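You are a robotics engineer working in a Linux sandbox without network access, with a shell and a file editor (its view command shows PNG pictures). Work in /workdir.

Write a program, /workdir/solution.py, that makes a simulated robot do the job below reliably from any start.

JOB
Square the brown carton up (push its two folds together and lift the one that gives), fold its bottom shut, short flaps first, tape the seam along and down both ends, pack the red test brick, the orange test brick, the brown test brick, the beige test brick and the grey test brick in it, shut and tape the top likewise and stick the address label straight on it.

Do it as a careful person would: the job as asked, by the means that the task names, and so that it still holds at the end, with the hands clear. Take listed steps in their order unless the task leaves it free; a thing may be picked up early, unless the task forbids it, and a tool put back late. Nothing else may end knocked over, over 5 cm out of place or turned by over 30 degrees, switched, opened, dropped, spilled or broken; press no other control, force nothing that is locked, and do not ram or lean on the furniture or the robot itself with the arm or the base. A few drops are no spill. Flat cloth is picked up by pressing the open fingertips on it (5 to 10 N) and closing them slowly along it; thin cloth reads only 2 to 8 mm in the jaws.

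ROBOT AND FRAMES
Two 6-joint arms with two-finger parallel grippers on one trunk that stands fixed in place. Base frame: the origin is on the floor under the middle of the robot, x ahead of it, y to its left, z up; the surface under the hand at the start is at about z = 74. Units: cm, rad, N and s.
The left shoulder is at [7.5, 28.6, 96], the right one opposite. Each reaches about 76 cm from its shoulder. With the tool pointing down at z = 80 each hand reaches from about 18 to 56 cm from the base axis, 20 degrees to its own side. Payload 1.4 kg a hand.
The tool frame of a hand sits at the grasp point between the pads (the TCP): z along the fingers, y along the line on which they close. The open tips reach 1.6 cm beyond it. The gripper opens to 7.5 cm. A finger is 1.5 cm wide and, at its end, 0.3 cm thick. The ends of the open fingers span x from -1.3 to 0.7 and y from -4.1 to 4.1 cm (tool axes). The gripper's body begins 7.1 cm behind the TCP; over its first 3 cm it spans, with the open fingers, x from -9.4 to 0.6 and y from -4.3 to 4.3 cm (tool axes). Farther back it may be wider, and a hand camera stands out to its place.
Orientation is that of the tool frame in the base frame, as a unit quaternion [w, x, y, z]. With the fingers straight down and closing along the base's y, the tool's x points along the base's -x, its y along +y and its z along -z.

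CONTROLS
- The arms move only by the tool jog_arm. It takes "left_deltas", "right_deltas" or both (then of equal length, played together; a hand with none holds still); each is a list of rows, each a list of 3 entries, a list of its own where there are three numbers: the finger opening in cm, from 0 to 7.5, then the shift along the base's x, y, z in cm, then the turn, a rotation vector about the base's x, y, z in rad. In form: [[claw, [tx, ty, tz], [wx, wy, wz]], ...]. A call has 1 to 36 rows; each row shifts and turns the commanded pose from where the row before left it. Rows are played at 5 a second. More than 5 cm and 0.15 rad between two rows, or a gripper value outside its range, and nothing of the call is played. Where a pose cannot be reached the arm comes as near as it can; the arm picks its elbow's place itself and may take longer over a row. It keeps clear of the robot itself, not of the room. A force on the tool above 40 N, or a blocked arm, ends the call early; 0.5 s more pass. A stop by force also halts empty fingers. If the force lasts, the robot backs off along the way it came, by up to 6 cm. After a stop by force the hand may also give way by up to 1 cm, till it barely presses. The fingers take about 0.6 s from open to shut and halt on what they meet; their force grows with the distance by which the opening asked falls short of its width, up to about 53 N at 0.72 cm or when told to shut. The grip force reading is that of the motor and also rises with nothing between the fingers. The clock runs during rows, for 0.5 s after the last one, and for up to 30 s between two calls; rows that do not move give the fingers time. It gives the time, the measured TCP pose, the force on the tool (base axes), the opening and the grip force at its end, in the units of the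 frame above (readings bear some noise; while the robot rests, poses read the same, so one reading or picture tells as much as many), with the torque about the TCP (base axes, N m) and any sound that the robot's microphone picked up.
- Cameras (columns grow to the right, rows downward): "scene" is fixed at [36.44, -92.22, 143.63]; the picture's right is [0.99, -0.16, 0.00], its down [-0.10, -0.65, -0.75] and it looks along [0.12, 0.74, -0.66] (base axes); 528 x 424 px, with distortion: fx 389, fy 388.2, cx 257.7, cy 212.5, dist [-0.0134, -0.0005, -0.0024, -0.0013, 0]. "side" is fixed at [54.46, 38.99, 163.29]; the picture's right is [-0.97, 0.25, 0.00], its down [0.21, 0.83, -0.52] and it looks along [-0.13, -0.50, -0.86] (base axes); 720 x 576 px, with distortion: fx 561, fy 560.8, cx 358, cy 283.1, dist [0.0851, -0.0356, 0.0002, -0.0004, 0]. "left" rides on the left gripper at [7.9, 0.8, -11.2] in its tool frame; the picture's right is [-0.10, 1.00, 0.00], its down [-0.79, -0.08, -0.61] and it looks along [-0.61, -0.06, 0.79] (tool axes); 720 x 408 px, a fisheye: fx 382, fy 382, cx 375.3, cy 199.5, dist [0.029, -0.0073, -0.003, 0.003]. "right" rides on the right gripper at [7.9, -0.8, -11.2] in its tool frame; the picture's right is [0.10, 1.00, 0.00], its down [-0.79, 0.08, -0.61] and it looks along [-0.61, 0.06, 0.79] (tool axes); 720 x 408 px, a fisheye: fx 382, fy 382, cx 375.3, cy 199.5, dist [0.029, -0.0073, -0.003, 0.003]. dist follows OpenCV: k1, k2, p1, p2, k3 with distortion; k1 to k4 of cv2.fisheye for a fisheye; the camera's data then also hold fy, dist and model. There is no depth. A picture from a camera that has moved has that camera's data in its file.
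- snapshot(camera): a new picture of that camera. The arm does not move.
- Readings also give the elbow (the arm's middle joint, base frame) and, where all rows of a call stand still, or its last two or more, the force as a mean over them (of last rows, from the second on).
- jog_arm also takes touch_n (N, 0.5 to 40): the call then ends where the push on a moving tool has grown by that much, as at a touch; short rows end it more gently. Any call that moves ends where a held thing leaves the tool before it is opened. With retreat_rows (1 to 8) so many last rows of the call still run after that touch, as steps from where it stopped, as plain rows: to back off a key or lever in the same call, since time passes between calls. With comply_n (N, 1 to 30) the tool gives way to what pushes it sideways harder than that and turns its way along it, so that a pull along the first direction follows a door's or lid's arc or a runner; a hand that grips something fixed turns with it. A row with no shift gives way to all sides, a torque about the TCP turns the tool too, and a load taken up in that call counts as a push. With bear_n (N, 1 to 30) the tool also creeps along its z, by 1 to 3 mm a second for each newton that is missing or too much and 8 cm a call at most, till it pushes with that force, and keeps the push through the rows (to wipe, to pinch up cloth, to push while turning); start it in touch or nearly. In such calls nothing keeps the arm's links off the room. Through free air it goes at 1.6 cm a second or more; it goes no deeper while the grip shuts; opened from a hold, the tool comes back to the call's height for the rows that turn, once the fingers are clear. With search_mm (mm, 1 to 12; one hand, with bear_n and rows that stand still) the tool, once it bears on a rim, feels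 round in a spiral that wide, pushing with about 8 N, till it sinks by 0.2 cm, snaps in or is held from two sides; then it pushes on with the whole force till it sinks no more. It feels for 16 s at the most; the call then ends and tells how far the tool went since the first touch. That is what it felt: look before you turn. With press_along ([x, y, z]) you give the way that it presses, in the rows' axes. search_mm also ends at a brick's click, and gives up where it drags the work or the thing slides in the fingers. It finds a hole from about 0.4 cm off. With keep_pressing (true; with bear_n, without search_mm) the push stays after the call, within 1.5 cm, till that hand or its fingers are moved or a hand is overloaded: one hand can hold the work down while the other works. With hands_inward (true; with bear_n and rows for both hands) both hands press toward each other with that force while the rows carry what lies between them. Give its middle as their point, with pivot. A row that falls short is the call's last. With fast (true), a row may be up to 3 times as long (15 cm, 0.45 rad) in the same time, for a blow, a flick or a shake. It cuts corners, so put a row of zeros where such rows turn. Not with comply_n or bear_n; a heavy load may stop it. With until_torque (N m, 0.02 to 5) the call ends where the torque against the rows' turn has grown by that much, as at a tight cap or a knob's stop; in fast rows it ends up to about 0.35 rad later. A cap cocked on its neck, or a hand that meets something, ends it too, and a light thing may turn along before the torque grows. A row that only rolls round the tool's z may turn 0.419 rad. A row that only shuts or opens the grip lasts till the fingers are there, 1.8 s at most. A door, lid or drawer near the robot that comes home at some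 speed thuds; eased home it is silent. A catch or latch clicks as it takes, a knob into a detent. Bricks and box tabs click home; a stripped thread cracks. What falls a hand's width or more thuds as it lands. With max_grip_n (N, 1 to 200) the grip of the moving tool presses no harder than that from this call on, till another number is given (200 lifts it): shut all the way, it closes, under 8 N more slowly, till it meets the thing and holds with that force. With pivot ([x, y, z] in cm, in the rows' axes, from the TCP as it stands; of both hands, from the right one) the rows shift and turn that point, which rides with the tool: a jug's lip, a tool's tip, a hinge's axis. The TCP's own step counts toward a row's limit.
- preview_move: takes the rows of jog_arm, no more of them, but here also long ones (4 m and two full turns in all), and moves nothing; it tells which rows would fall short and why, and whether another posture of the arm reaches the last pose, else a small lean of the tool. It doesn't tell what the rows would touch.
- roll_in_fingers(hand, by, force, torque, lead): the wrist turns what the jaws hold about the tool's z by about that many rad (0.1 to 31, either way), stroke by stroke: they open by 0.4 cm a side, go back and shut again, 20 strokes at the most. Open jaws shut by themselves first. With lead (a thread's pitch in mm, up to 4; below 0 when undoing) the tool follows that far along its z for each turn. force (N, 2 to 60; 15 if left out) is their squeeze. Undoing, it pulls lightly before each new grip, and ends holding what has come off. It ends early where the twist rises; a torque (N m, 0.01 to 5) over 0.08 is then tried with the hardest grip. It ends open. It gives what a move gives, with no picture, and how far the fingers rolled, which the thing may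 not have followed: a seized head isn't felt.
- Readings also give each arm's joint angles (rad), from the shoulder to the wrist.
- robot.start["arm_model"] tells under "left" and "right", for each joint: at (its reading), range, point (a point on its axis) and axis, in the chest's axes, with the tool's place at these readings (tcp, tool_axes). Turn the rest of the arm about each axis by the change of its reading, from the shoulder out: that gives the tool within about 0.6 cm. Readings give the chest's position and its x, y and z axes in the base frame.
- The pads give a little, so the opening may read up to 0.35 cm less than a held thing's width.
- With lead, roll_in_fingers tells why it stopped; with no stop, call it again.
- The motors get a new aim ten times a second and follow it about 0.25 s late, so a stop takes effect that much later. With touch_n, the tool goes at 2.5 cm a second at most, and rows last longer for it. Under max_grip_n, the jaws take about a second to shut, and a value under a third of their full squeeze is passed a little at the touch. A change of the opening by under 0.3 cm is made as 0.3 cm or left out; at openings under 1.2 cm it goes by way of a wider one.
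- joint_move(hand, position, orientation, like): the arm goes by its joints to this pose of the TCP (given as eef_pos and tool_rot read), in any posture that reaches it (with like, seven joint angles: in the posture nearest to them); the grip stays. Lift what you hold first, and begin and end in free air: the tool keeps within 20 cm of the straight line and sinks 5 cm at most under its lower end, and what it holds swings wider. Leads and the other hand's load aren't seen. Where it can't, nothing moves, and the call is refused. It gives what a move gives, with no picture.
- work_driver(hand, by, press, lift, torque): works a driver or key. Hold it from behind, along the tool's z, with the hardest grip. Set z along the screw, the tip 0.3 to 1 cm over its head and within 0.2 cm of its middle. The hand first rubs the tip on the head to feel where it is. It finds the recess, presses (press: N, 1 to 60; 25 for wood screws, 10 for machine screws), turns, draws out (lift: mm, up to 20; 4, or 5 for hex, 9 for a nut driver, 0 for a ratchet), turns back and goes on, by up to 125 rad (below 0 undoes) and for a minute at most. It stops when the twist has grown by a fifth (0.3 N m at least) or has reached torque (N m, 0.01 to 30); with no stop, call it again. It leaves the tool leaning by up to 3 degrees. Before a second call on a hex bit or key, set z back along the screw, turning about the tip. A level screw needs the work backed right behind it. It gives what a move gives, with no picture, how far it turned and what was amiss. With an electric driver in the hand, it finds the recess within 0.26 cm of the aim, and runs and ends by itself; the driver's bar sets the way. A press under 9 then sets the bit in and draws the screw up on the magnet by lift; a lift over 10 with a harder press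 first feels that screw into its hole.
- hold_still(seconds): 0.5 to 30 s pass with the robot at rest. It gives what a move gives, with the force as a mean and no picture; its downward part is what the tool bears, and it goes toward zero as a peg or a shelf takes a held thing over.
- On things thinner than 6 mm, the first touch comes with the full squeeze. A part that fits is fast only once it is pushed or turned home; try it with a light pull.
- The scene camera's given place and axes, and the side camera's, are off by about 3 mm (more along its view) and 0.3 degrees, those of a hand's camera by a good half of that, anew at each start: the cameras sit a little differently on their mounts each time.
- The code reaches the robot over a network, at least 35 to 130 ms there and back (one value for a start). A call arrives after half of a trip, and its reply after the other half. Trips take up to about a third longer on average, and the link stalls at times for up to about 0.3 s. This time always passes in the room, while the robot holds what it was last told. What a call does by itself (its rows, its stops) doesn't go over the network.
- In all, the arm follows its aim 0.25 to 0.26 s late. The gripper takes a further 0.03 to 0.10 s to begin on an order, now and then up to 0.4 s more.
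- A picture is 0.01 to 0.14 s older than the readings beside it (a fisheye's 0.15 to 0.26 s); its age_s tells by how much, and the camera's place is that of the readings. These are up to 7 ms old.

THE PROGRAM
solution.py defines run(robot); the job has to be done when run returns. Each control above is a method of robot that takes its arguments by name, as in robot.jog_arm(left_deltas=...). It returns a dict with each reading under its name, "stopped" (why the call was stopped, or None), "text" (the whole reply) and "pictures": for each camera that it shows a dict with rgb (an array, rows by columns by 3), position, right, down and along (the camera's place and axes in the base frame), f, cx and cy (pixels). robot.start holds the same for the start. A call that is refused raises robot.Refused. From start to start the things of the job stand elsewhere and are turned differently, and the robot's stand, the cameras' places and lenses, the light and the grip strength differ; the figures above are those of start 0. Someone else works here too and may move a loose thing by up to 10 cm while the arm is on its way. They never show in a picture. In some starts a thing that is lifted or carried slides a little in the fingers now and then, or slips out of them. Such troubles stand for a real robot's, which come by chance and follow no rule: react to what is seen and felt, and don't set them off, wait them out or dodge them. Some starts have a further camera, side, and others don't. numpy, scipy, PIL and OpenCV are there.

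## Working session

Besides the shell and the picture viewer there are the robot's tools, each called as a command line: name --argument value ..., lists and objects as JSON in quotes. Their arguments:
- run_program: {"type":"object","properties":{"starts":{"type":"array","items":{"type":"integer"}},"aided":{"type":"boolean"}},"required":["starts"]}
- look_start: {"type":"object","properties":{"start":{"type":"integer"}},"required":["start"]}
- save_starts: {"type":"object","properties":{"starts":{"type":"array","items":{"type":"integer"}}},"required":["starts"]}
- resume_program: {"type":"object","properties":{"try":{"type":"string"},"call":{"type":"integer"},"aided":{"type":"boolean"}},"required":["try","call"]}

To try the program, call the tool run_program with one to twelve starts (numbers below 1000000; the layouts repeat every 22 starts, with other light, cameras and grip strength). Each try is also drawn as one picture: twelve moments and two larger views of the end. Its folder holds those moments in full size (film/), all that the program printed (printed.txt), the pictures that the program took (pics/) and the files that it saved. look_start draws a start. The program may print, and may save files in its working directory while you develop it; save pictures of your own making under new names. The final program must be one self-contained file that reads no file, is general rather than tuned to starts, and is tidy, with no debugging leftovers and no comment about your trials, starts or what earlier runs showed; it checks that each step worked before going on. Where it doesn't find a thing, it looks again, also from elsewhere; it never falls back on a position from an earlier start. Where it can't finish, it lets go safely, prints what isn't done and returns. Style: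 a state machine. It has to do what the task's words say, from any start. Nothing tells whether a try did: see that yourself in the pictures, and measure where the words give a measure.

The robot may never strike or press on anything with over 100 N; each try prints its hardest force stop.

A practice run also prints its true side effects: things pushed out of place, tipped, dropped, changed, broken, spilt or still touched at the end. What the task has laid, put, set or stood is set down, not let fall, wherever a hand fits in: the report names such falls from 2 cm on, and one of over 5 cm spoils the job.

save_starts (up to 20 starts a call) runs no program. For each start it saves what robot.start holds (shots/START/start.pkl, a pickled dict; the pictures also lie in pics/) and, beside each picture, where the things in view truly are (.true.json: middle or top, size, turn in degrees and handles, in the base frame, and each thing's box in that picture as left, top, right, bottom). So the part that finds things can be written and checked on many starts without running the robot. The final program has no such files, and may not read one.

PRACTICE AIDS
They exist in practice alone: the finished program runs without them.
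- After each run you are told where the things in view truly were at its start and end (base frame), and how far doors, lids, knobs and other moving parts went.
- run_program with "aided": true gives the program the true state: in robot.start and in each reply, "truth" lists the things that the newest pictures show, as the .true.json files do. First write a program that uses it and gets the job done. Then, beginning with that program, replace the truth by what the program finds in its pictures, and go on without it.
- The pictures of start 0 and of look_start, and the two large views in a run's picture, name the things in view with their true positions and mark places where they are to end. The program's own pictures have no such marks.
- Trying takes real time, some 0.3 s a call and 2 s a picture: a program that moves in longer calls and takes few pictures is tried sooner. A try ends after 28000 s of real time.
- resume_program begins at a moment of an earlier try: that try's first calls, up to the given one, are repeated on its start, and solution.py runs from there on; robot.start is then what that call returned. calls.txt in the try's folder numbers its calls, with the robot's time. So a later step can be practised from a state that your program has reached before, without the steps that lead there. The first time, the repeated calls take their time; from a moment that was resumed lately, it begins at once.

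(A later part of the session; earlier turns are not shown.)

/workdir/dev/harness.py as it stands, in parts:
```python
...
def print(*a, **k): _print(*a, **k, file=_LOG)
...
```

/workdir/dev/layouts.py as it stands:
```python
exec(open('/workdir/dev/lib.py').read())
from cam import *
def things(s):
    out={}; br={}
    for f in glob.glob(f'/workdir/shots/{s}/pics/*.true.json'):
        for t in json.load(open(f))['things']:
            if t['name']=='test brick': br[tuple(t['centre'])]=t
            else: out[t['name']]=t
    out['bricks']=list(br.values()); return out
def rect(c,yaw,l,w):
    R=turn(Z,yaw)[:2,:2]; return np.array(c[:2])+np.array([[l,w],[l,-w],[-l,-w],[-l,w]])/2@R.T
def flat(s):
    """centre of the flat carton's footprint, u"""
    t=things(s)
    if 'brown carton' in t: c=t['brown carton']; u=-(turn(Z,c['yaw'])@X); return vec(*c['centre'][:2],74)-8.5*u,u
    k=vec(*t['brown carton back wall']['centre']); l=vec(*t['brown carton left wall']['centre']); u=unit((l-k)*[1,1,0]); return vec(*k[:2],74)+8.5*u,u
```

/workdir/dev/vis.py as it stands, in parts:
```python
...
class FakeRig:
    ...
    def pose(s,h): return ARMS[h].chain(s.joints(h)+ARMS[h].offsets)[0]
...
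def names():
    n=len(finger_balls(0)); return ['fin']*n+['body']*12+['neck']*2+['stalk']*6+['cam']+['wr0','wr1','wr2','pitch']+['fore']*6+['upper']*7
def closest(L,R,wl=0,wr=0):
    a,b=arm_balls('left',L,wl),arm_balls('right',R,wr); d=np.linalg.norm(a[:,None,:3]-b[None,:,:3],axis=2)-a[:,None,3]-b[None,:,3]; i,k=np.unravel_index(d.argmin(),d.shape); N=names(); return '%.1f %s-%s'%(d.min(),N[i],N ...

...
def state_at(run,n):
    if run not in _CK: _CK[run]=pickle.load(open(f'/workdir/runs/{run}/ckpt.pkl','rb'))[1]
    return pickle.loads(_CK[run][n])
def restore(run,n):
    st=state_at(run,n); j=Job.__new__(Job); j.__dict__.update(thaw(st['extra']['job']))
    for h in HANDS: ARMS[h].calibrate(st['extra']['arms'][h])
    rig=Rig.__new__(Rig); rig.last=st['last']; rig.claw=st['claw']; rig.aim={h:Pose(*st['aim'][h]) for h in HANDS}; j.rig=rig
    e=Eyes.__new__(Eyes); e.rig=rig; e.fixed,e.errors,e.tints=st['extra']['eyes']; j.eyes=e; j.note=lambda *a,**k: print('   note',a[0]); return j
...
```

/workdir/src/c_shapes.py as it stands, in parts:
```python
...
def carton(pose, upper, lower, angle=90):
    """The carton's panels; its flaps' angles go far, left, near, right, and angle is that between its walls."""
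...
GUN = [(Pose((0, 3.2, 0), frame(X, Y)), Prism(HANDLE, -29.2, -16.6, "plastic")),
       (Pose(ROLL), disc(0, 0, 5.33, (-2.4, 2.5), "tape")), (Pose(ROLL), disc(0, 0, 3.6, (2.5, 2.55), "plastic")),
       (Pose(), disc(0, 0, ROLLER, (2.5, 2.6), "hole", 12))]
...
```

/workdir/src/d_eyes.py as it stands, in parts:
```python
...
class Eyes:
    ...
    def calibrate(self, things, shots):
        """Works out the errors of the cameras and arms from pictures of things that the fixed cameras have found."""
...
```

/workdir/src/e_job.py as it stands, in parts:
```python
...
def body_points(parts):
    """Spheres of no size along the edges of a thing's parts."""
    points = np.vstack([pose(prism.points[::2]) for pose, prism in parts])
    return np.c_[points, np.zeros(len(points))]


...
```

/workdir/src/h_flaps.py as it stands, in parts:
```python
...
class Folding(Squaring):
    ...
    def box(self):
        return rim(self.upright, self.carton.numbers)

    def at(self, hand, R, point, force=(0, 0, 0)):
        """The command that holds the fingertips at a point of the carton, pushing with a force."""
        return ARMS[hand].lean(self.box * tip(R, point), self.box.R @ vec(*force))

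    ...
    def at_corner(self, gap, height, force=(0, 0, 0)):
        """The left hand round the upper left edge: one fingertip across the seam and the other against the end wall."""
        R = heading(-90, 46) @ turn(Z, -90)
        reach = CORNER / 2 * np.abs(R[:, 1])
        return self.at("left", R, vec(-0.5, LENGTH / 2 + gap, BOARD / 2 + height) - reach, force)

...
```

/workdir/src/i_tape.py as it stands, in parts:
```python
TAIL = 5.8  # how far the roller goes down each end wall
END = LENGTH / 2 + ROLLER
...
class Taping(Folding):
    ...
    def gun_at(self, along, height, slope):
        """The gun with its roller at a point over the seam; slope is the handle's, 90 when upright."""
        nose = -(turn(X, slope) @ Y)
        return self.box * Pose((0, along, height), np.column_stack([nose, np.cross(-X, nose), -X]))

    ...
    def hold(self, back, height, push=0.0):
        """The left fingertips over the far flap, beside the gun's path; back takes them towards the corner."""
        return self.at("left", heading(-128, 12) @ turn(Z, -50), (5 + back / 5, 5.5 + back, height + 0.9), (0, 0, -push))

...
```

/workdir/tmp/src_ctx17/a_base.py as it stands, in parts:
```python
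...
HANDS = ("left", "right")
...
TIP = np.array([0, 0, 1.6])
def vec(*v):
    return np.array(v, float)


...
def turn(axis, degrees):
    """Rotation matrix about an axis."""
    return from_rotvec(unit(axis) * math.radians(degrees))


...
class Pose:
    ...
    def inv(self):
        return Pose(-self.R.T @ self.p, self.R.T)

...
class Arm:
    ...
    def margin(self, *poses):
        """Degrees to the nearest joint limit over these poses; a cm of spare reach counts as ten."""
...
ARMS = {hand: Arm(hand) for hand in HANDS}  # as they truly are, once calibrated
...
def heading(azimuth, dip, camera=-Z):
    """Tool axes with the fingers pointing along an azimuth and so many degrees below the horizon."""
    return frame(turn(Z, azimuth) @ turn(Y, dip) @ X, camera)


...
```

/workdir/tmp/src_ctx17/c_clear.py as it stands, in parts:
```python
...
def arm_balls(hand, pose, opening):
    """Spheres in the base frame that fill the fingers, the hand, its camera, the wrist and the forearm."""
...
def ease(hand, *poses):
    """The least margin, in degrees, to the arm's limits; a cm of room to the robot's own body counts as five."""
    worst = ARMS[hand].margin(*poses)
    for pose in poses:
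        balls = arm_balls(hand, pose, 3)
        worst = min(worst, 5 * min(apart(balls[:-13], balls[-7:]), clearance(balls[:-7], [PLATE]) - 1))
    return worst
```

```bash
cd /workdir && cat src/i_tape.py; grep -h "^#29[5-9] t" runs/077_start280/log.txt | cut -c1-330; grep -c "leant" runs/07[3-7]*/log.txt | tr '\n' ' '; grep -h "leant" runs/07[3-7]*/log.txt | sed -E 's/stops so far[^/]*//' | cut -c1-130 | head -20
```

```text
TAIL = 5.8  # how far the roller goes down each end wall
END = LENGTH / 2 + ROLLER
VIEW_END = Pose((46, -64, 99), heading(20, 35) @ turn(Z, -20))  # from here the right hand's camera sees the right end wall


def held_gun(hand, grip, numbers):
    """The gun in the hand, shifted and turned there by six numbers."""
    return [(hand * nudge(numbers) * grip.inv() * pose, part) for pose, part in GUN]


class Taping(Folding):
    """Taping the seam from the right end wall to the left one, while the left hand holds the carton."""

    def stage_gun(self):
        """Lays the gun where the grip for taping is within reach."""
        if self.reach(WORK, self.gun.numbers) < 4:
            room = blocks_of(self.carton.parts())
            self.move_gun(next((p for p in PARKING[:2] if clearance(body_points(gun_shape(p)), room) > 9), PARKING[1]))

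    def gun_at(self, along, height, slope):
        """The gun with its roller at a point over the seam; slope is the handle's, 90 when upright."""
        nose = -(turn(X, slope) @ Y)
        return self.box * Pose((0, along, height), np.column_stack([nose, np.cross(-X, nose), -X]))

    def roller(self, along, height, slope, force=(0, 0)):
        """The command with which the roller presses there, along the seam and upward."""
        gun, arm = self.gun_at(along, height, slope), ARMS["right"]
        return arm.lean(arm.lean(gun * self.gun_grip, self.box.R @ vec(0, *force), gun.p), GUN_WEIGHT * Z, gun(BALANCE))

    def roller_place(self):
        return (self.box.inv() * self.rig.pose("right") * self.gun_grip.inv()).p

    def roll(self, *steps, speed=0.5, **left):
        """Takes the roller through places, each with its slope and force."""
        stops = self.rig.stops
        ran = self.rig.move(right=[self.roller(*step) for step in steps], speed=speed, spin=3, rest=2, **left)
        self.note("roll %s -> %s rips %d" % (np.round(steps[-1][:3], 1), self.roller_place().round(1), self.rig.heard["rip"]), roller=True)
        if not ran or self.rig.stops > stops or not self.holds_gun():
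            raise Setback("the taping was stopped", "seek_carton")

    def give_way(self, side):
        """Takes the carton to have slid as far as the roller, which presses on an end wall, has got."""
        slid = self.roller_place()[1] - side * (END - 0.5)
        self.carton.numbers[:2] += slid * self.box.R[:2, 1]
        if abs(slid) > 3.5:
            raise Setback("the carton slid away under the roller", "seek_carton")

    def sight_gun(self, *place):
        """Holds the roller in free air at a place, and finds how the gun truly sits in the hand and where the carton is."""
        rig, before = self.rig, self.box
        rig.settle(right=self.gun_at(*place) * self.gun_grip)
        gun = Thing(partial(held_gun, rig.pose("right"), self.gun_grip), np.zeros(6), (0.8, 0.7, 0.5, 2, 4, 2))
        shots = self.eyes.shoot("scene", *HANDS)
        self.eyes.fit([gun], shots, (2.0, 1.5, 1.0, 0.6, 0.4), others=self.carton.parts())
        if not self.eyes.refind(self.carton, shots, 40, gun.parts(), unfold=False) or np.greater(before.gap(self.box), (3, 8)).any():
            raise Setback("the carton was not where it had been", "seek_carton")
        self.eyes.fit([gun, self.carton], shots, (0.5, 0.3), loose=3)
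        self.note("gun fit %s %d/%d" % (gun.numbers, gun.matched, gun.seen))
        if gun.sure(30):
            self.gun_grip = self.gun_grip * nudge(gun.numbers).inv()

    def fetch_gun(self):
        if not self.gun_grip:
            self.take_gun(WORK)
        self.travel("right", self.roller(-END - 5, 2, 95))
        self.check_gun()
        self.sight_gun(-END - 5, 2, 95)

    def tape_right_end(self):
        """Presses the tape's end on the wall, against the left hand's push, and rolls up to the edge. The tape is heard
        to come off the roll; if it is not, the roller goes down again and presses harder."""
        roll, heard = self.roll, self.rig.heard
        for force in (7, 9):
            roll((-END - 2, -TAIL, 107), speed=1.5)
            roll((-END, -TAIL, 107), (-END, -TAIL, 107, (2.5, 0)), (-END, -TAIL, 107, (force, 0)),
                 left=[self.bearing((0, -push, -11)) for push in (2.5, 3.5, force - 1)], speed=0.7)
            self.give_way(-1)
            roll((-END, -TAIL + 0.4, 107, (force, 0)), (-END, -2.5, 107, (force, 0.5)), speed=0.4)
            top = -0.6 + np.clip(-2.5 - self.roller_place()[2], 0, 1.2)
            roll((-END, top, 107, (force, 0.5)), speed=0.4)
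            roll((-END, top, 105, (0.5, 0)), left=self.bearing((0, -2, -11)), speed=1)
            if heard["rip"] >= 2:
                return

    def hold(self, back, height, push=0.0):
        """The left fingertips over the far flap, beside the gun's path; back takes them towards the corner."""
        return self.at("left", heading(-128, 12) @ turn(Z, -50), (5 + back / 5, 5.5 + back, height + 0.9), (0, 0, -push))

    def tape_first_third(self):
        """Tapes so much of the top that the flaps stay shut, and moves the left hand out of the gun's way."""
        rig, roll = self.rig, self.roll
        roll((-END - 0.3, 3.2, 98), (-11.1, 3.2, 88), (-11.1, 2.6, 86), speed=0.8)
        rig.settle(right=self.gun_at(-11.1, 2.6, 86) * self.gun_grip)
        roll((-11.1, 1.37, 86), (-11.1, 1.37, 86, (0, -3)))
        if self.roller_place()[2] < 0.4:
            raise Setback("the roller missed the top", "seek_carton")
        roll((-11.1, 1.37, 86, (0, -8)), (-2, 1.37, 78, (0.5, -8)), speed=0.6)
        back = next((back for back in (0, 1.5) if ARMS["left"].margin(self.hold(back, 0)) > 15), 3)
        rig.move(left=[self.at_corner(0, 0), self.at_corner(1.5, 1.5), self.at_corner(2, 6)], claws={"left": CORNER + 0.8}, speed=1.5, rest=0)
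        rig.move(left=[self.hold(5, 5), self.hold(back, 2.5)], claws={"left": 0}, speed=1.5, rest=2)
        rig.settle(left=self.hold(back, 2.5))
        rig.move(left=self.hold(back, 0, 3), speed=0.8, rest=2)
        self.bear_down(self.hold(back, 0), 0, 0, -20)

    def tape_top(self):
        """Lifts the roller, sets it on the seam afresh and rolls on to the left edge."""
        self.roll((-2, 1.37, 78), (-2.5, 2.8, 78), speed=1)
        self.sight_gun(-2.5, 2.8, 78)
        self.roll((-3.5, 2.6, 78), (-3.5, 1.37, 78), (-3.5, 1.37, 78, (0, -8)), speed=0.8)
        self.roll((4, 1.37, 60, (0.5, -8)), (9, 1.37, 48, (0.4, -7)), (11.4, 1.37, 42, (0.3, -6)), speed=0.6)

    def tape_left_end(self):
        """Rolls down the left wall. Only the weight of the left hand holds the carton, so the push starts light."""
        roll, heard = self.roll, self.rig.heard
        roll((11.4, 1.8, 42), (END + 1.2, 1.6, 40), speed=0.8)
        self.sight_gun(END + 1.2, 1.6, 40)
        heard.clear()
        for force in (5.5, 7):
            roll((END + 0.7, -1.5, 40), speed=1)
            roll((END, -1.5, 40), (END, -1.5, 40, (-2.5, 0)), (END, -1.7, 40, (-force, -0.3)), left=[self.bearing((0, push, -20)) for push in (0, 2, 5)])
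            self.give_way(1)
            roll((END, -TAIL, 40, (-force, -0.3)), speed=0.4)
            self.give_way(1)
            if heard["rip"] >= 2:
                return
            roll((END + 0.7, -TAIL, 40), left=self.bearing((0, 0, -20)), speed=1)

    def cut_tape(self):
        """Tilts the blade into the tape, lets the carton go and draws the gun away."""
        rig, roll = self.rig, self.roll
        for slope in (50, 58):
            if not rig.heard["snap"]:
                roll((END, -TAIL, slope, (-3, 0)), speed=1)
        roll((END + 0.7, -TAIL, 45), left=self.bearing((0, 0, -6)), speed=1)
        rig.move(left=[self.rest, self.rest.shifted(3 * Z)], speed=1)
        rig.move(left=[self.hold(6, 6), self.at("left", heading(-110, 20), (14, 26, 12)), Pose((44, 22, 100), heading(-70, 25))])
        self.holding = False
        roll((END + 1.5, -TAIL, 62), (END + 6, -TAIL + 1, 70), speed=0.8)
        roll((END + 6, 9, 65), speed=1.5)

    def draw_gun_back(self):
        """Takes the roller off the carton, so that it does not shove it once the left hand lets go."""
        (_, along, height), gun = self.roller_place(), self.rig.pose("right") * self.gun_grip.inv()
        out = self.box.R @ (4 * Z if height > 0.3 else 4 * np.sign(along) * Y)
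        self.rig.move(right=[self.with_gun(gun), self.with_gun(gun.shifted(out))], speed=1.5)

    def tape(self):
        if not self.holding:
            return "shut_flaps"
        self.fetch_gun()
        self.rig.heard.clear()
        try:
            self.tape_right_end()
            self.tape_first_third()
            self.tape_top()
            self.tape_left_end()
            self.cut_tape()
        except Setback:
            self.draw_gun_back()
            raise
        self.note("rips %s" % self.rig.heard)

    def stow_gun(self):
        """Lays the gun down again where it was taken from."""
        if self.gun_grip:
            self.lay_gun(self.gun.numbers)

    def tape_seen(self, shots, along, height, normal):
        """How much more orange the seam's line is at a place than the card on both sides of it, in the best picture of it."""
        points = self.box(np.array([[(v, along, height) for v in row] for row in ((-1.2, -0.4, 0.4, 1.2), (-6, -4.5, 4.5, 6))]))
        steps = []
        for shot in shots:
            pixels = shot.project(points)
            if unit(shot.pose.p - points[0, 1]) @ self.box.R @ normal > 0.2 and shot.sample(shot.free, pixels).min() > 0.99:
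                warmth = shot.sample(shot.features, pixels)[..., 1:].sum(-1)
                steps.append(np.median(warmth[0]) - np.median(warmth[1]))
        return max(steps, default=np.inf)

    def check_tape(self):
        """Looks whether the tape runs along the whole seam and down both ends."""
        self.carton.numbers[4:] = 90
        self.travel("right", VIEW_END, OPEN)
        self.rig.wait(0.5)
        shots = self.eyes.shoot("right")
        shots += self.inspect()
        self.eyes.fit([self.carton], shots)
        ends = [self.tape_seen(shots, side * LENGTH / 2, height, side * Y) for side in (-1, 1) for height in (-1.3, -2.3, -3.3)]
        top = [self.tape_seen(shots, along, BOARD / 2, Z) for along in np.linspace(-10.5, 10.5, 11)]
        self.note("tape seen %s %s" % (np.round(ends, 2), np.round(top, 2)))
        if min(ends + top) < 0.1 and self.tries < 2:
            raise Setback("the tape has not taken everywhere", "shut_flaps")
        self.seams += 1
        return "fetch_label" if self.upright else "lay_over"
#295 t653 jog r p[ 39.3 -16.1 110.6] F[ 4. -2.  7.] w2.20 heard: rip, rip, rip // stops so far: 1, the hardest at 40 N
#296 t659 jog r p[ 33.6  -5.6 107.4] F[ 0. -2.  5.] w2.20 heard: rip, rip, rip // stops so far: 1, the hardest at 40 N
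#297 t661 jog r p[ 32.2  -3.1 107.1] F[-1. -8. -8.] w2.20 right hand out of reach, approached as far as the arm can: row 9 (row 9: the arm would meet the other arm; short by 0.8 cm and 0.0 rad) // stops so far: 1, the hardest at 40 N
#298 t663 jog r p[ 32.7  -3.8 111.2] F[-0.  0. -6.] w2.20 stops so far: 1, the hardest at 40 N
#299 t664 jog l p[ 43.4 -17.8  96. ] F[ 0.  2. -0.] w2.48 stops so far: 1, the hardest at 40 N
runs/073_start203/log.txt:0 runs/073_start209/log.txt:1 runs/073_start212/log.txt:0 runs/073_start216/log.txt:0 runs/074_start225/log.txt:0 runs/074_start231/log.txt:8 runs/074_start234/log.txt:1 runs/074_start238/log.txt:2 runs/075_start247/log.txt:0 runs/075_start248/log.txt:2 runs/075_start253/log.txt:0 runs/075_start256/log.txt:0 runs/076_start11/log.txt:0 runs/076_start4/log.txt:0 runs/076_start5/log.txt:0 runs/076_start9/log.txt:0 runs/077_start264/log.txt:1 runs/077_start265/log.txt:6 runs/077_start272/log.txt:4 runs/077_start280/log.txt:0 #244 t590 jog r p[ 53.1 -39.9 102.6] F[-2.  2.  4.] w2.18 the left forearm leant on something, up to 6 N // heard: snap
#184 t444 jog r p[ 34.9  -3.  108.3] F[ -3. -13.  -5.] w2.18 the left forearm leant on something, up to 9 N
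#185 t445 jog r p[ 34.9  -2.9 108.2] F[-3. -8. -1.] w2.18 right hand out of reach, approached as far as the arm can: row 2 (row 2:
#186 t447 jog r p[ 34.8  -2.7 112.6] F[ 2.  1. -5.] w2.18 the left forearm leant on something, up to 9 N
#252 t612 jog r p[ 34.7  -4.  100.3] F[-2.  3. -1.] w2.18 the left forearm leant on something, up to 6 N // heard: rip
#320 t781 jog l p[ 46.8 -15.7  93.5] F[ 3. -6. 12.] w0.00 | r p[ 36.4  -3.1 106.5] F[-2.  4. -0.] w2.18 the left forearm leant on 
#321 t783 jog r p[ 36.4  -3.3 106.1] F[-4. -3.  4.] w2.18 right hand out of reach, approached as far as the arm can: row 5 (row 5:
#322 t784 jog r p[ 36.4  -3.3 106.1] F[-2. -2.  3.] w2.18 right hand out of reach, approached as far as the arm can: row 1 (row 1:
#323 t785 jog l p[ 46.9 -15.3  95. ] F[-6.  2. -2.] w2.50 the left forearm leant on something, up to 9 N
#220 t506 jog r p[ 29.9 -51.2 105.8] F[-2.  6. -8.] w2.18 the left forearm leant on something, up to 8 N // heard: snap
#192 t467 jog r p[ 33.1  -2.2 109.2] F[ -2. -12.  -8.] w2.19 right hand out of reach, approached as far as the arm can: row 9 (row
#193 t469 jog r p[ 33.2  -2.7 113.7] F[  0.  -0. -10.] w2.19 the left forearm leant on something, up to 4 N
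#621 t1367 jog l p[ 45.6 -13.8  86. ] F[-1.  1.  5.] w0.25 the right forearm leant on something, up to 6 N // 
#622 t1369 jog r p[ 40.  -21.4  96.1] F[ 4. -1.  1.] w0.00 the right forearm leant on something, up to 5 N // 
#474 t1037 jog l p[ 44.  -14.3  87.1] F[0. 1. 4.] w0.27 the right forearm leant on something, up to 4 N
#468 t1035 jog l p[ 43.9 -15.7  95. ] F[-1. 11. 17.] w2.21 the right forearm leant on something, up to 8 N
#469 t1037 jog r p[ 40.7 -22.5  95.7] F[10. -3. -0.] w0.00 the right forearm leant on something, up to 7 N
#514 t1120 jog l p[ 40.8 -17.9  93.8] F[-4. 13. 13.] w2.01 the right forearm leant on something, up to 5 N
#561 t1208 jog l p[ 36.3 -27.3  96.3] F[-5.  7. 11.] w0.59 left hand out of reach, approached as far as the arm can: row 11 (row 1
#562 t1210 jog r p[ 37.3 -33.5  96.7] F[ 6. -2.  1.] w0.00 the right forearm leant on something, up to 5 N // 
```

```bash
cd /workdir && cat > tmp/t86.py <<'E'
exec(open('/workdir/dev/vis.py').read())
np.set_printoptions(precision=1,suppress=True)
N=names()
def gaps(j,L,R):
    G=R*j.gun_grip.inv(); gp=body_points([(G*p,q) for p,q in GUN]); b=arm_balls('left',L,0)
    d=np.linalg.norm(b[:,None,:3]-gp[None,:,:3],axis=2)-b[:,None,3]; i,k=np.unravel_index(d.argmin(),d.shape)
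    return closest(L,R,0,2.2)+' | gun %.1f %s'%(d.min(),N[i])
for d in sorted(glob.glob('/workdir/runs/07[3-7]_start*')):
    run=d.split('/')[-1]; L=open(d+'/log.txt').read()
    for m in re.finditer(r"   #(\d+) roll \[14.7  1.6 40. \]",L):
        n=int(m[1]); j=restore(run,n); st=state_at(run,n); t=st['last']['text']
        print(run[4:],n,int(j.upright),j.carton.numbers[:3],'true',gaps(j,j.rig.pose('left'),j.rig.pose('right')),'|| cmd',closest(j.rig.aim['left'],j.rig.aim['right'],0,2.2),'back %.1f'%(j.box.inv()(j.rest(TIP))[1]-5.5),'m%.0f'%ARMS['left'].margin(j.rest),'LEANT' if 'leant' in t else '','MEET' if 'meet' in t else '')
E
python3 tmp/t86.py
```

```text
start247 232 0 [ 41.6 -33.7  24.6] true 7.8 fore-fin | gun 6.5 body || cmd 9.4 fore-fin back 2.9 m19  
start248 295 0 [ 43.4 -26.9  32.6] true 6.7 fore-fin | gun 5.3 fore || cmd 7.9 fore-fin back -0.4 m27  
start248 375 0 [ 43.5 -27.   32.9] true 6.6 fore-fin | gun 5.2 fore || cmd 7.8 fore-fin back -0.5 m25  
start248 702 1 [ 44.  -25.4  31.1] true 6.1 fore-fin | gun 3.5 fore || cmd 5.8 fore-fin back -0.5 m27  
start253 196 0 [ 44.1 -26.8  29. ] true 6.1 fore-fin | gun 4.8 fore || cmd 7.5 fore-fin back 0.2 m28  
start256 227 0 [ 43.6 -27.3  34.5] true 8.2 fore-fin | gun 6.9 body || cmd 8.9 fore-fin back 0.5 m34  
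start256 616 1 [ 45.7 -25.9  33. ] true 8.4 fore-fin | gun 5.5 fore || cmd 7.9 fore-fin back 0.5 m29  
start264 231 0 [ 43.8 -27.2  31. ] true 6.9 fore-fin | gun 5.1 fore || cmd 7.6 fore-fin back -0.4 m28  
start264 535 1 [ 45.4 -25.3  32.2] true 6.7 upper-fin | gun 4.8 fore || cmd 6.5 fore-fin back -0.4 m28  
start265 220 0 [ 43.4 -26.7  32.6] true 7.2 fore-fin | gun 5.6 fore || cmd 8.0 fore-fin back -0.0 m33  
start272 244 0 [ 43.  -25.7  33. ] true 7.5 fore-fin | gun 6.0 fore || cmd 8.0 fore-fin back 0.4 m32  
start272 563 1 [ 44.4 -25.7  30.1] true 6.2 upper-fin | gun 4.7 fore || cmd 6.5 upper-fin back 0.1 m28 LEANT 
start280 297 0 [ 42.6 -25.2  30.9] true 6.9 fore-fin | gun 5.7 fore || cmd 7.3 fore-fin back -0.3 m32  MEET
start280 393 0 [ 43.9 -27.4  32.9] true 8.0 fore-fin | gun 6.5 fore || cmd 8.6 fore-fin back 0.0 m34  
```

```bash
cd /workdir && grep -n "def find_work_place" -A16 src/*.py | cut -d- -f3- ; grep -n "^PARKING\|^WORK\|^ASIDE" -A1 src/*.py | cut -c1-200; cat tmp/t41.py; cat > tmp/t87.py <<'E'
exec(open('/workdir/dev/vis.py').read())
np.set_printoptions(precision=1,suppress=True)
j=restore('077_start272',563)
for h in HANDS: ARMS[h].calibrate(np.zeros(9))
for up in (0,1):
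  j.upright=up
  for place in ((43.5,-26,33),(43.5,-28,33),(43.5,-30,33),(45.5,-26,33),(45.5,-28,33),(43.5,-26,36),(43.5,-26,30),(44.5,-28,34)):
    j.carton.numbers[:3]=place; L=j.hold(0,0)
    R=[j.gun_at(*a)*j.gun_grip for a in ((END+1.2,1.6,40),(END+.7,-1.5,40),(END+.7,-TAIL,40))]
    M=[j.gun_at(*a)*j.gun_grip for a in ((-END-5,2,95),(-END-2,-TAIL,107),(-END,0,107),(-11,1.4,86),(-2,1.4,78),(4,1.4,60),(END+1.2,1.6,40),(END,-TAIL,40),(END+6,-TAIL+1,70))]
    print(up,place,[closest(L,r,0,2.2)[:4] for r in R],'Lm %.0f'%ARMS['left'].margin(L),'corner %.0f'%ARMS['left'].margin(j.at_corner(0,0)),'Rm',np.array([ease('right',m) for m in M]).round())
E
python3 tmp/t87.py
```

```text
src/g_square.py:45:    def find_work_place(self):
        """Where the carton stands while it is folded, taped and packed: turned so that both hands reach all along its seam."""
        for place in np.linspace((43.5, -26, 33), (41.5, -38, 25), 13):
            if clearance(body_points(carton(on_table(place, WALL), SPREAD, SHUT)), self.obstacles()) > 4.5:
                break
        return place

    def clear_gun(self):
        """Moves the gun out of the way of the carton and the hands."""
        room = Block(on_table(self.squaring_place()) * Pose(-11 * Y), (29, 46, 40))
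        lying = Block(on_table(self.carton.numbers) * Pose(-8.5 * Y), (28, 43, 40))
        self.move_gun(next((p for p in PARKING if clearance(body_points(gun_shape(p)), [room, lying]) > 0.5), PARKING[-1]))

    def slide_carton(self):
        """Slides the flat carton under the open fingertips of the right hand to where it can be squared up."""
        rig, arm, goal = self.rig, ARMS["right"], self.squaring_place()
        if np.allclose(goal, self.carton.numbers[:3]):
src/f_gun.py:4:WORK = Pose((-19.3, 3.2, -0.4), frame(turn(Y, -15) @ -Z, X))  # the grip for taping, with the camera towards the roller
src/f_gun.py-5-CARRY = [Pose((-20.3, 3.2, -0.4), frame(turn(Y, -tilt) @ -Z, -X)) for tilt in (20, 30, 42)]  # grips for moving the gun
src/f_gun.py:6:PARKING = ((43, -60, 30), (41, -66, 20), (48, -72, 0), (48, -78, -10))  # the first two suit both kinds of grip
src/f_gun.py-7-
--
src/j_pack.py:24:ASIDE = {"left": Pose((32, 44, 104), heading(-35, 30)), "right": VIEW_CARTON["right"]}  # where a hand waits for the other
src/j_pack.py-25-# The bricks lie in one layer, in two rows. A row has its place along the seam and the lean and offset of the grip that
exec(open('/workdir/dev/vis.py').read())
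class E:
    errors={}
    def shoot(s,*a): return [0]
    def fit(s,t,*a,**k): pass
    def refind(s,*a,**k): return True
def run(s,u,d=(0,0,0),parts='lt'):
    j,r=dry_standing(s,u); j.eyes=E(); r.width=lambda h:0.27; j.carton.numbers[3]=90; j.carton.numbers[4:]=0; j.carton.numbers[:3]+=d; j.check_place=lambda *a:0
    if 's' in parts: j.short_flaps()
    else: j.carton.numbers[[5,7]]=90
    if 'l' in parts: j.long_flaps()
    else: j.carton.numbers[[4,6]]=50
    true={}; r.pose=lambda h: true.get(h) or r.aim[h]
    play=r.play
    def fake(paths,**o):
        ok=play(paths,**o)
        if 'right' in paths and len(paths['right'])==17: true['right']=j.astride(0)
        else: true.pop('right',0)
        return ok
    r.play=fake; true['left']=None
    ready=j.ready
    def rdy(claws,hover,**k):
        ready(claws,hover,**k)
        if list(claws)==['left']: true['left']=j.at_corner(0,0)
    j.ready=rdy
    def bd(pose,*f): true['left']=pose; j.rest=pose; j.brace(*f)
    j.bear_down=bd
    j.shut_flaps()
    j.give_way=lambda s:0; j.roller_place=lambda: vec(0,-END,1)
    class H(Counter):
        def __getitem__(s,k): s.n=getattr(s,'n',0)+2; return s.n if k=='rip' else s.n%4
    r.heard=H()
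    j.tape(); true.clear(); j.stow_gun()
    return j,r
if __name__=='__main__':
  for s,u in ((4,0),(5,0),(4,1),(5,1)):
    j,r=run(s,u,parts='sl')
    r.pose=lambda h:r.aim[h].shifted(j.box.R[:,1]*(3.3 if h=='left' else -3.3))
    j.carton.numbers[:3]+=(2,-4,10); j.broken_off=0; j.shift_carton(); j.note('shifted')
    if not u: j.lay_over(); j.stand_upright()
    print(s,u,'|'.join(r.out))
0 (43.5, -26, 33) ['6.9 ', '7.6 ', '8.4 '] Lm 31 corner 32 Rm [24. 23. 23. 37. 54. 48. 35. 31. 41.]
0 (43.5, -28, 33) ['7.3 ', '7.9 ', '8.6 '] Lm 33 corner 31 Rm [13. 21. 22. 34. 50. 48. 36. 28. 39.]
0 (43.5, -30, 33) ['7.9 ', '8.1 ', '8.8 '] Lm 34 corner 30 Rm [ 1. 20. 12. 32. 46. 47. 37. 24. 37.]
0 (45.5, -26, 33) ['6.5 ', '7.2 ', '7.9 '] Lm 30 corner 34 Rm [13. 24. 24. 38. 55. 50. 39. 32. 43.]
0 (45.5, -28, 33) ['7.0 ', '7.5 ', '8.1 '] Lm 32 corner 33 Rm [ 2. 22. 14. 35. 51. 49. 40. 29. 40.]
0 (43.5, -26, 36) ['7.9 ', '8.4 ', '9.2 '] Lm 34 corner 29 Rm [12. 21. 22. 34. 50. 48. 36. 28. 39.]
0 (43.5, -26, 30) ['5.8 ', '6.6 ', '7.5 '] Lm 28 corner 36 Rm [29. 24. 25. 39. 58. 49. 33. 35. 44.]
0 (44.5, -28, 34) ['7.5 ', '8.0 ', '8.7 '] Lm 33 corner 31 Rm [ 3. 21. 15. 34. 49. 48. 39. 27. 39.]
1 (43.5, -26, 33) ['7.3 ', '7.9 ', '9.0 '] Lm 31 corner 32 Rm [27. 23. 23. 37. 44. 30. 32.  4. 20.]
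1 (43.5, -28, 33) ['7.6 ', '8.2 ', '9.2 '] Lm 33 corner 31 Rm [25. 21. 22. 34. 45. 29. 28.  4. 20.]
1 (43.5, -30, 33) ['7.9 ', '8.5 ', '9.3 '] Lm 34 corner 30 Rm [24. 20. 21. 32. 46. 28. 24.  4. 20.]
1 (45.5, -26, 33) ['6.8 ', '7.5 ', '8.6 '] Lm 30 corner 34 Rm [28. 24. 24. 38. 47. 32. 33. 13. 27.]
1 (45.5, -28, 33) ['7.1 ', '7.8 ', '8.7 '] Lm 32 corner 33 Rm [26. 22. 23. 35. 48. 31. 29. 13. 24.]
1 (43.5, -26, 36) ['8.3 ', '8.7 ', '9.6 '] Lm 34 corner 29 Rm [25. 21. 22. 34. 45. 29. 28.  2. 19.]
1 (43.5, -26, 30) ['6.2 ', '7.1 ', '8.3 '] Lm 28 corner 36 Rm [29. 24. 25. 39. 43. 31. 33.  7. 22.]
1 (44.5, -28, 34) ['7.7 ', '8.3 ', '9.2 '] Lm 33 corner 31 Rm [25. 21. 22. 34. 47. 29. 27.  8. 22.]
```

```bash
cd /workdir && cat > tmp/t87.py <<'E'
exec(open('/workdir/dev/vis.py').read())
np.set_printoptions(precision=1,suppress=True)
j=restore('077_start272',563); N=names()
for h in HANDS: ARMS[h].calibrate(np.zeros(9))
def gg(L,R):
    G=R*j.gun_grip.inv(); gp=body_points([(G*p,q) for p,q in GUN]); b=arm_balls('left',L,0)
    d=(np.linalg.norm(b[:,None,:3]-gp[None,:,:3],axis=2)-b[:,None,3]).min(1); a=arm_balls('right',R,2.2)
    e=(np.linalg.norm(b[:,None,:3]-a[None,:,:3],axis=2)-b[:,None,3]-a[None,:,3]).min(1)
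    return vec(d[:-13].min(),d[-13:].min(),e[:-13].min(),e[-13:].min())
for up in (0,1):
  j.upright=up
  for place in ((43.5,-26,33),(44,-25.5,30)):
   for az,dip,back in ((-128,12,0),(-122,12,0),(-116,12,0),(-128,12,2),(-122,12,2),(-128,20,0),(-128,6,0)):
    j.carton.numbers[:3]=place; L=j.at("left", heading(az, dip) @ turn(Z, -50), (5 + back / 5, 5.5 + back, 0.9))
    R=[j.gun_at(*a)*j.gun_grip for a in ((4,1.4,60),(9,1.4,48),(11.4,1.4,42),(END+1.2,1.6,40),(END+.7,-1.5,40),(END+.7,-TAIL,40),(END,-TAIL,58))]
    print(up,place,az,dip,back,'gun-hand gun-arm R-hand R-arm',np.min([gg(L,r) for r in R],0),'Lm %.0f'%ARMS['left'].margin(L))
E
python3 tmp/t87.py
```

```text
0 (43.5, -26, 33) -128 12 0 gun-hand gun-arm R-hand R-arm [4.  5.9 9.2 6.9] Lm 31
0 (43.5, -26, 33) -122 12 0 gun-hand gun-arm R-hand R-arm [3.7 5.5 8.  6.5] Lm 37
0 (43.5, -26, 33) -116 12 0 gun-hand gun-arm R-hand R-arm [2.6 5.1 6.5 5.8] Lm 44
0 (43.5, -26, 33) -128 12 2 gun-hand gun-arm R-hand R-arm [3.7 6.6 9.4 7.7] Lm 30
0 (43.5, -26, 33) -122 12 2 gun-hand gun-arm R-hand R-arm [3.5 6.2 8.  7.2] Lm 36
0 (43.5, -26, 33) -128 20 0 gun-hand gun-arm R-hand R-arm [3.8 5.4 8.7 6.6] Lm 35
0 (43.5, -26, 33) -128 6 0 gun-hand gun-arm R-hand R-arm [4.1 6.3 9.9 7.3] Lm 29
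0 (44, -25.5, 30) -128 12 0 gun-hand gun-arm R-hand R-arm [4.  4.3 8.7 5.6] Lm 27
0 (44, -25.5, 30) -122 12 0 gun-hand gun-arm R-hand R-arm [3.7 3.9 7.6 5.2] Lm 33
0 (44, -25.5, 30) -116 12 0 gun-hand gun-arm R-hand R-arm [2.6 3.5 6.  4.7] Lm 40
0 (44, -25.5, 30) -128 12 2 gun-hand gun-arm R-hand R-arm [3.7 4.9 9.1 6.5] Lm 26
0 (44, -25.5, 30) -122 12 2 gun-hand gun-arm R-hand R-arm [3.5 4.8 7.6 6.2] Lm 32
0 (44, -25.5, 30) -128 20 0 gun-hand gun-arm R-hand R-arm [3.8 3.7 8.4 5.2] Lm 24
0 (44, -25.5, 30) -128 6 0 gun-hand gun-arm R-hand R-arm [4.1 4.7 9.5 6.1] Lm 25
1 (43.5, -26, 33) -128 12 0 gun-hand gun-arm R-hand R-arm [4.  6.2 9.2 7.3] Lm 31
1 (43.5, -26, 33) -122 12 0 gun-hand gun-arm R-hand R-arm [3.7 5.9 8.  6.8] Lm 37
1 (43.5, -26, 33) -116 12 0 gun-hand gun-arm R-hand R-arm [2.6 5.4 6.5 5.8] Lm 44
1 (43.5, -26, 33) -128 12 2 gun-hand gun-arm R-hand R-arm [3.7 7.  9.4 8.1] Lm 30
1 (43.5, -26, 33) -122 12 2 gun-hand gun-arm R-hand R-arm [3.5 6.6 8.  7.3] Lm 36
1 (43.5, -26, 33) -128 20 0 gun-hand gun-arm R-hand R-arm [3.8 6.1 8.7 7.2] Lm 35
1 (43.5, -26, 33) -128 6 0 gun-hand gun-arm R-hand R-arm [4.1 6.1 9.9 7.4] Lm 29
1 (44, -25.5, 30) -128 12 0 gun-hand gun-arm R-hand R-arm [4.  4.5 8.7 5.8] Lm 27
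1 (44, -25.5, 30) -122 12 0 gun-hand gun-arm R-hand R-arm [3.7 4.2 7.6 5.6] Lm 33
1 (44, -25.5, 30) -116 12 0 gun-hand gun-arm R-hand R-arm [2.6 3.9 6.  4.8] Lm 40
1 (44, -25.5, 30) -128 12 2 gun-hand gun-arm R-hand R-arm [3.7 5.3 9.1 6.8] Lm 26
1 (44, -25.5, 30) -122 12 2 gun-hand gun-arm R-hand R-arm [3.5 5.1 7.6 6.3] Lm 32
1 (44, -25.5, 30) -128 20 0 gun-hand gun-arm R-hand R-arm [3.8 4.2 8.4 5.4] Lm 32
1 (44, -25.5, 30) -128 6 0 gun-hand gun-arm R-hand R-arm [4.1 4.8 9.5 5.9] Lm 25
```

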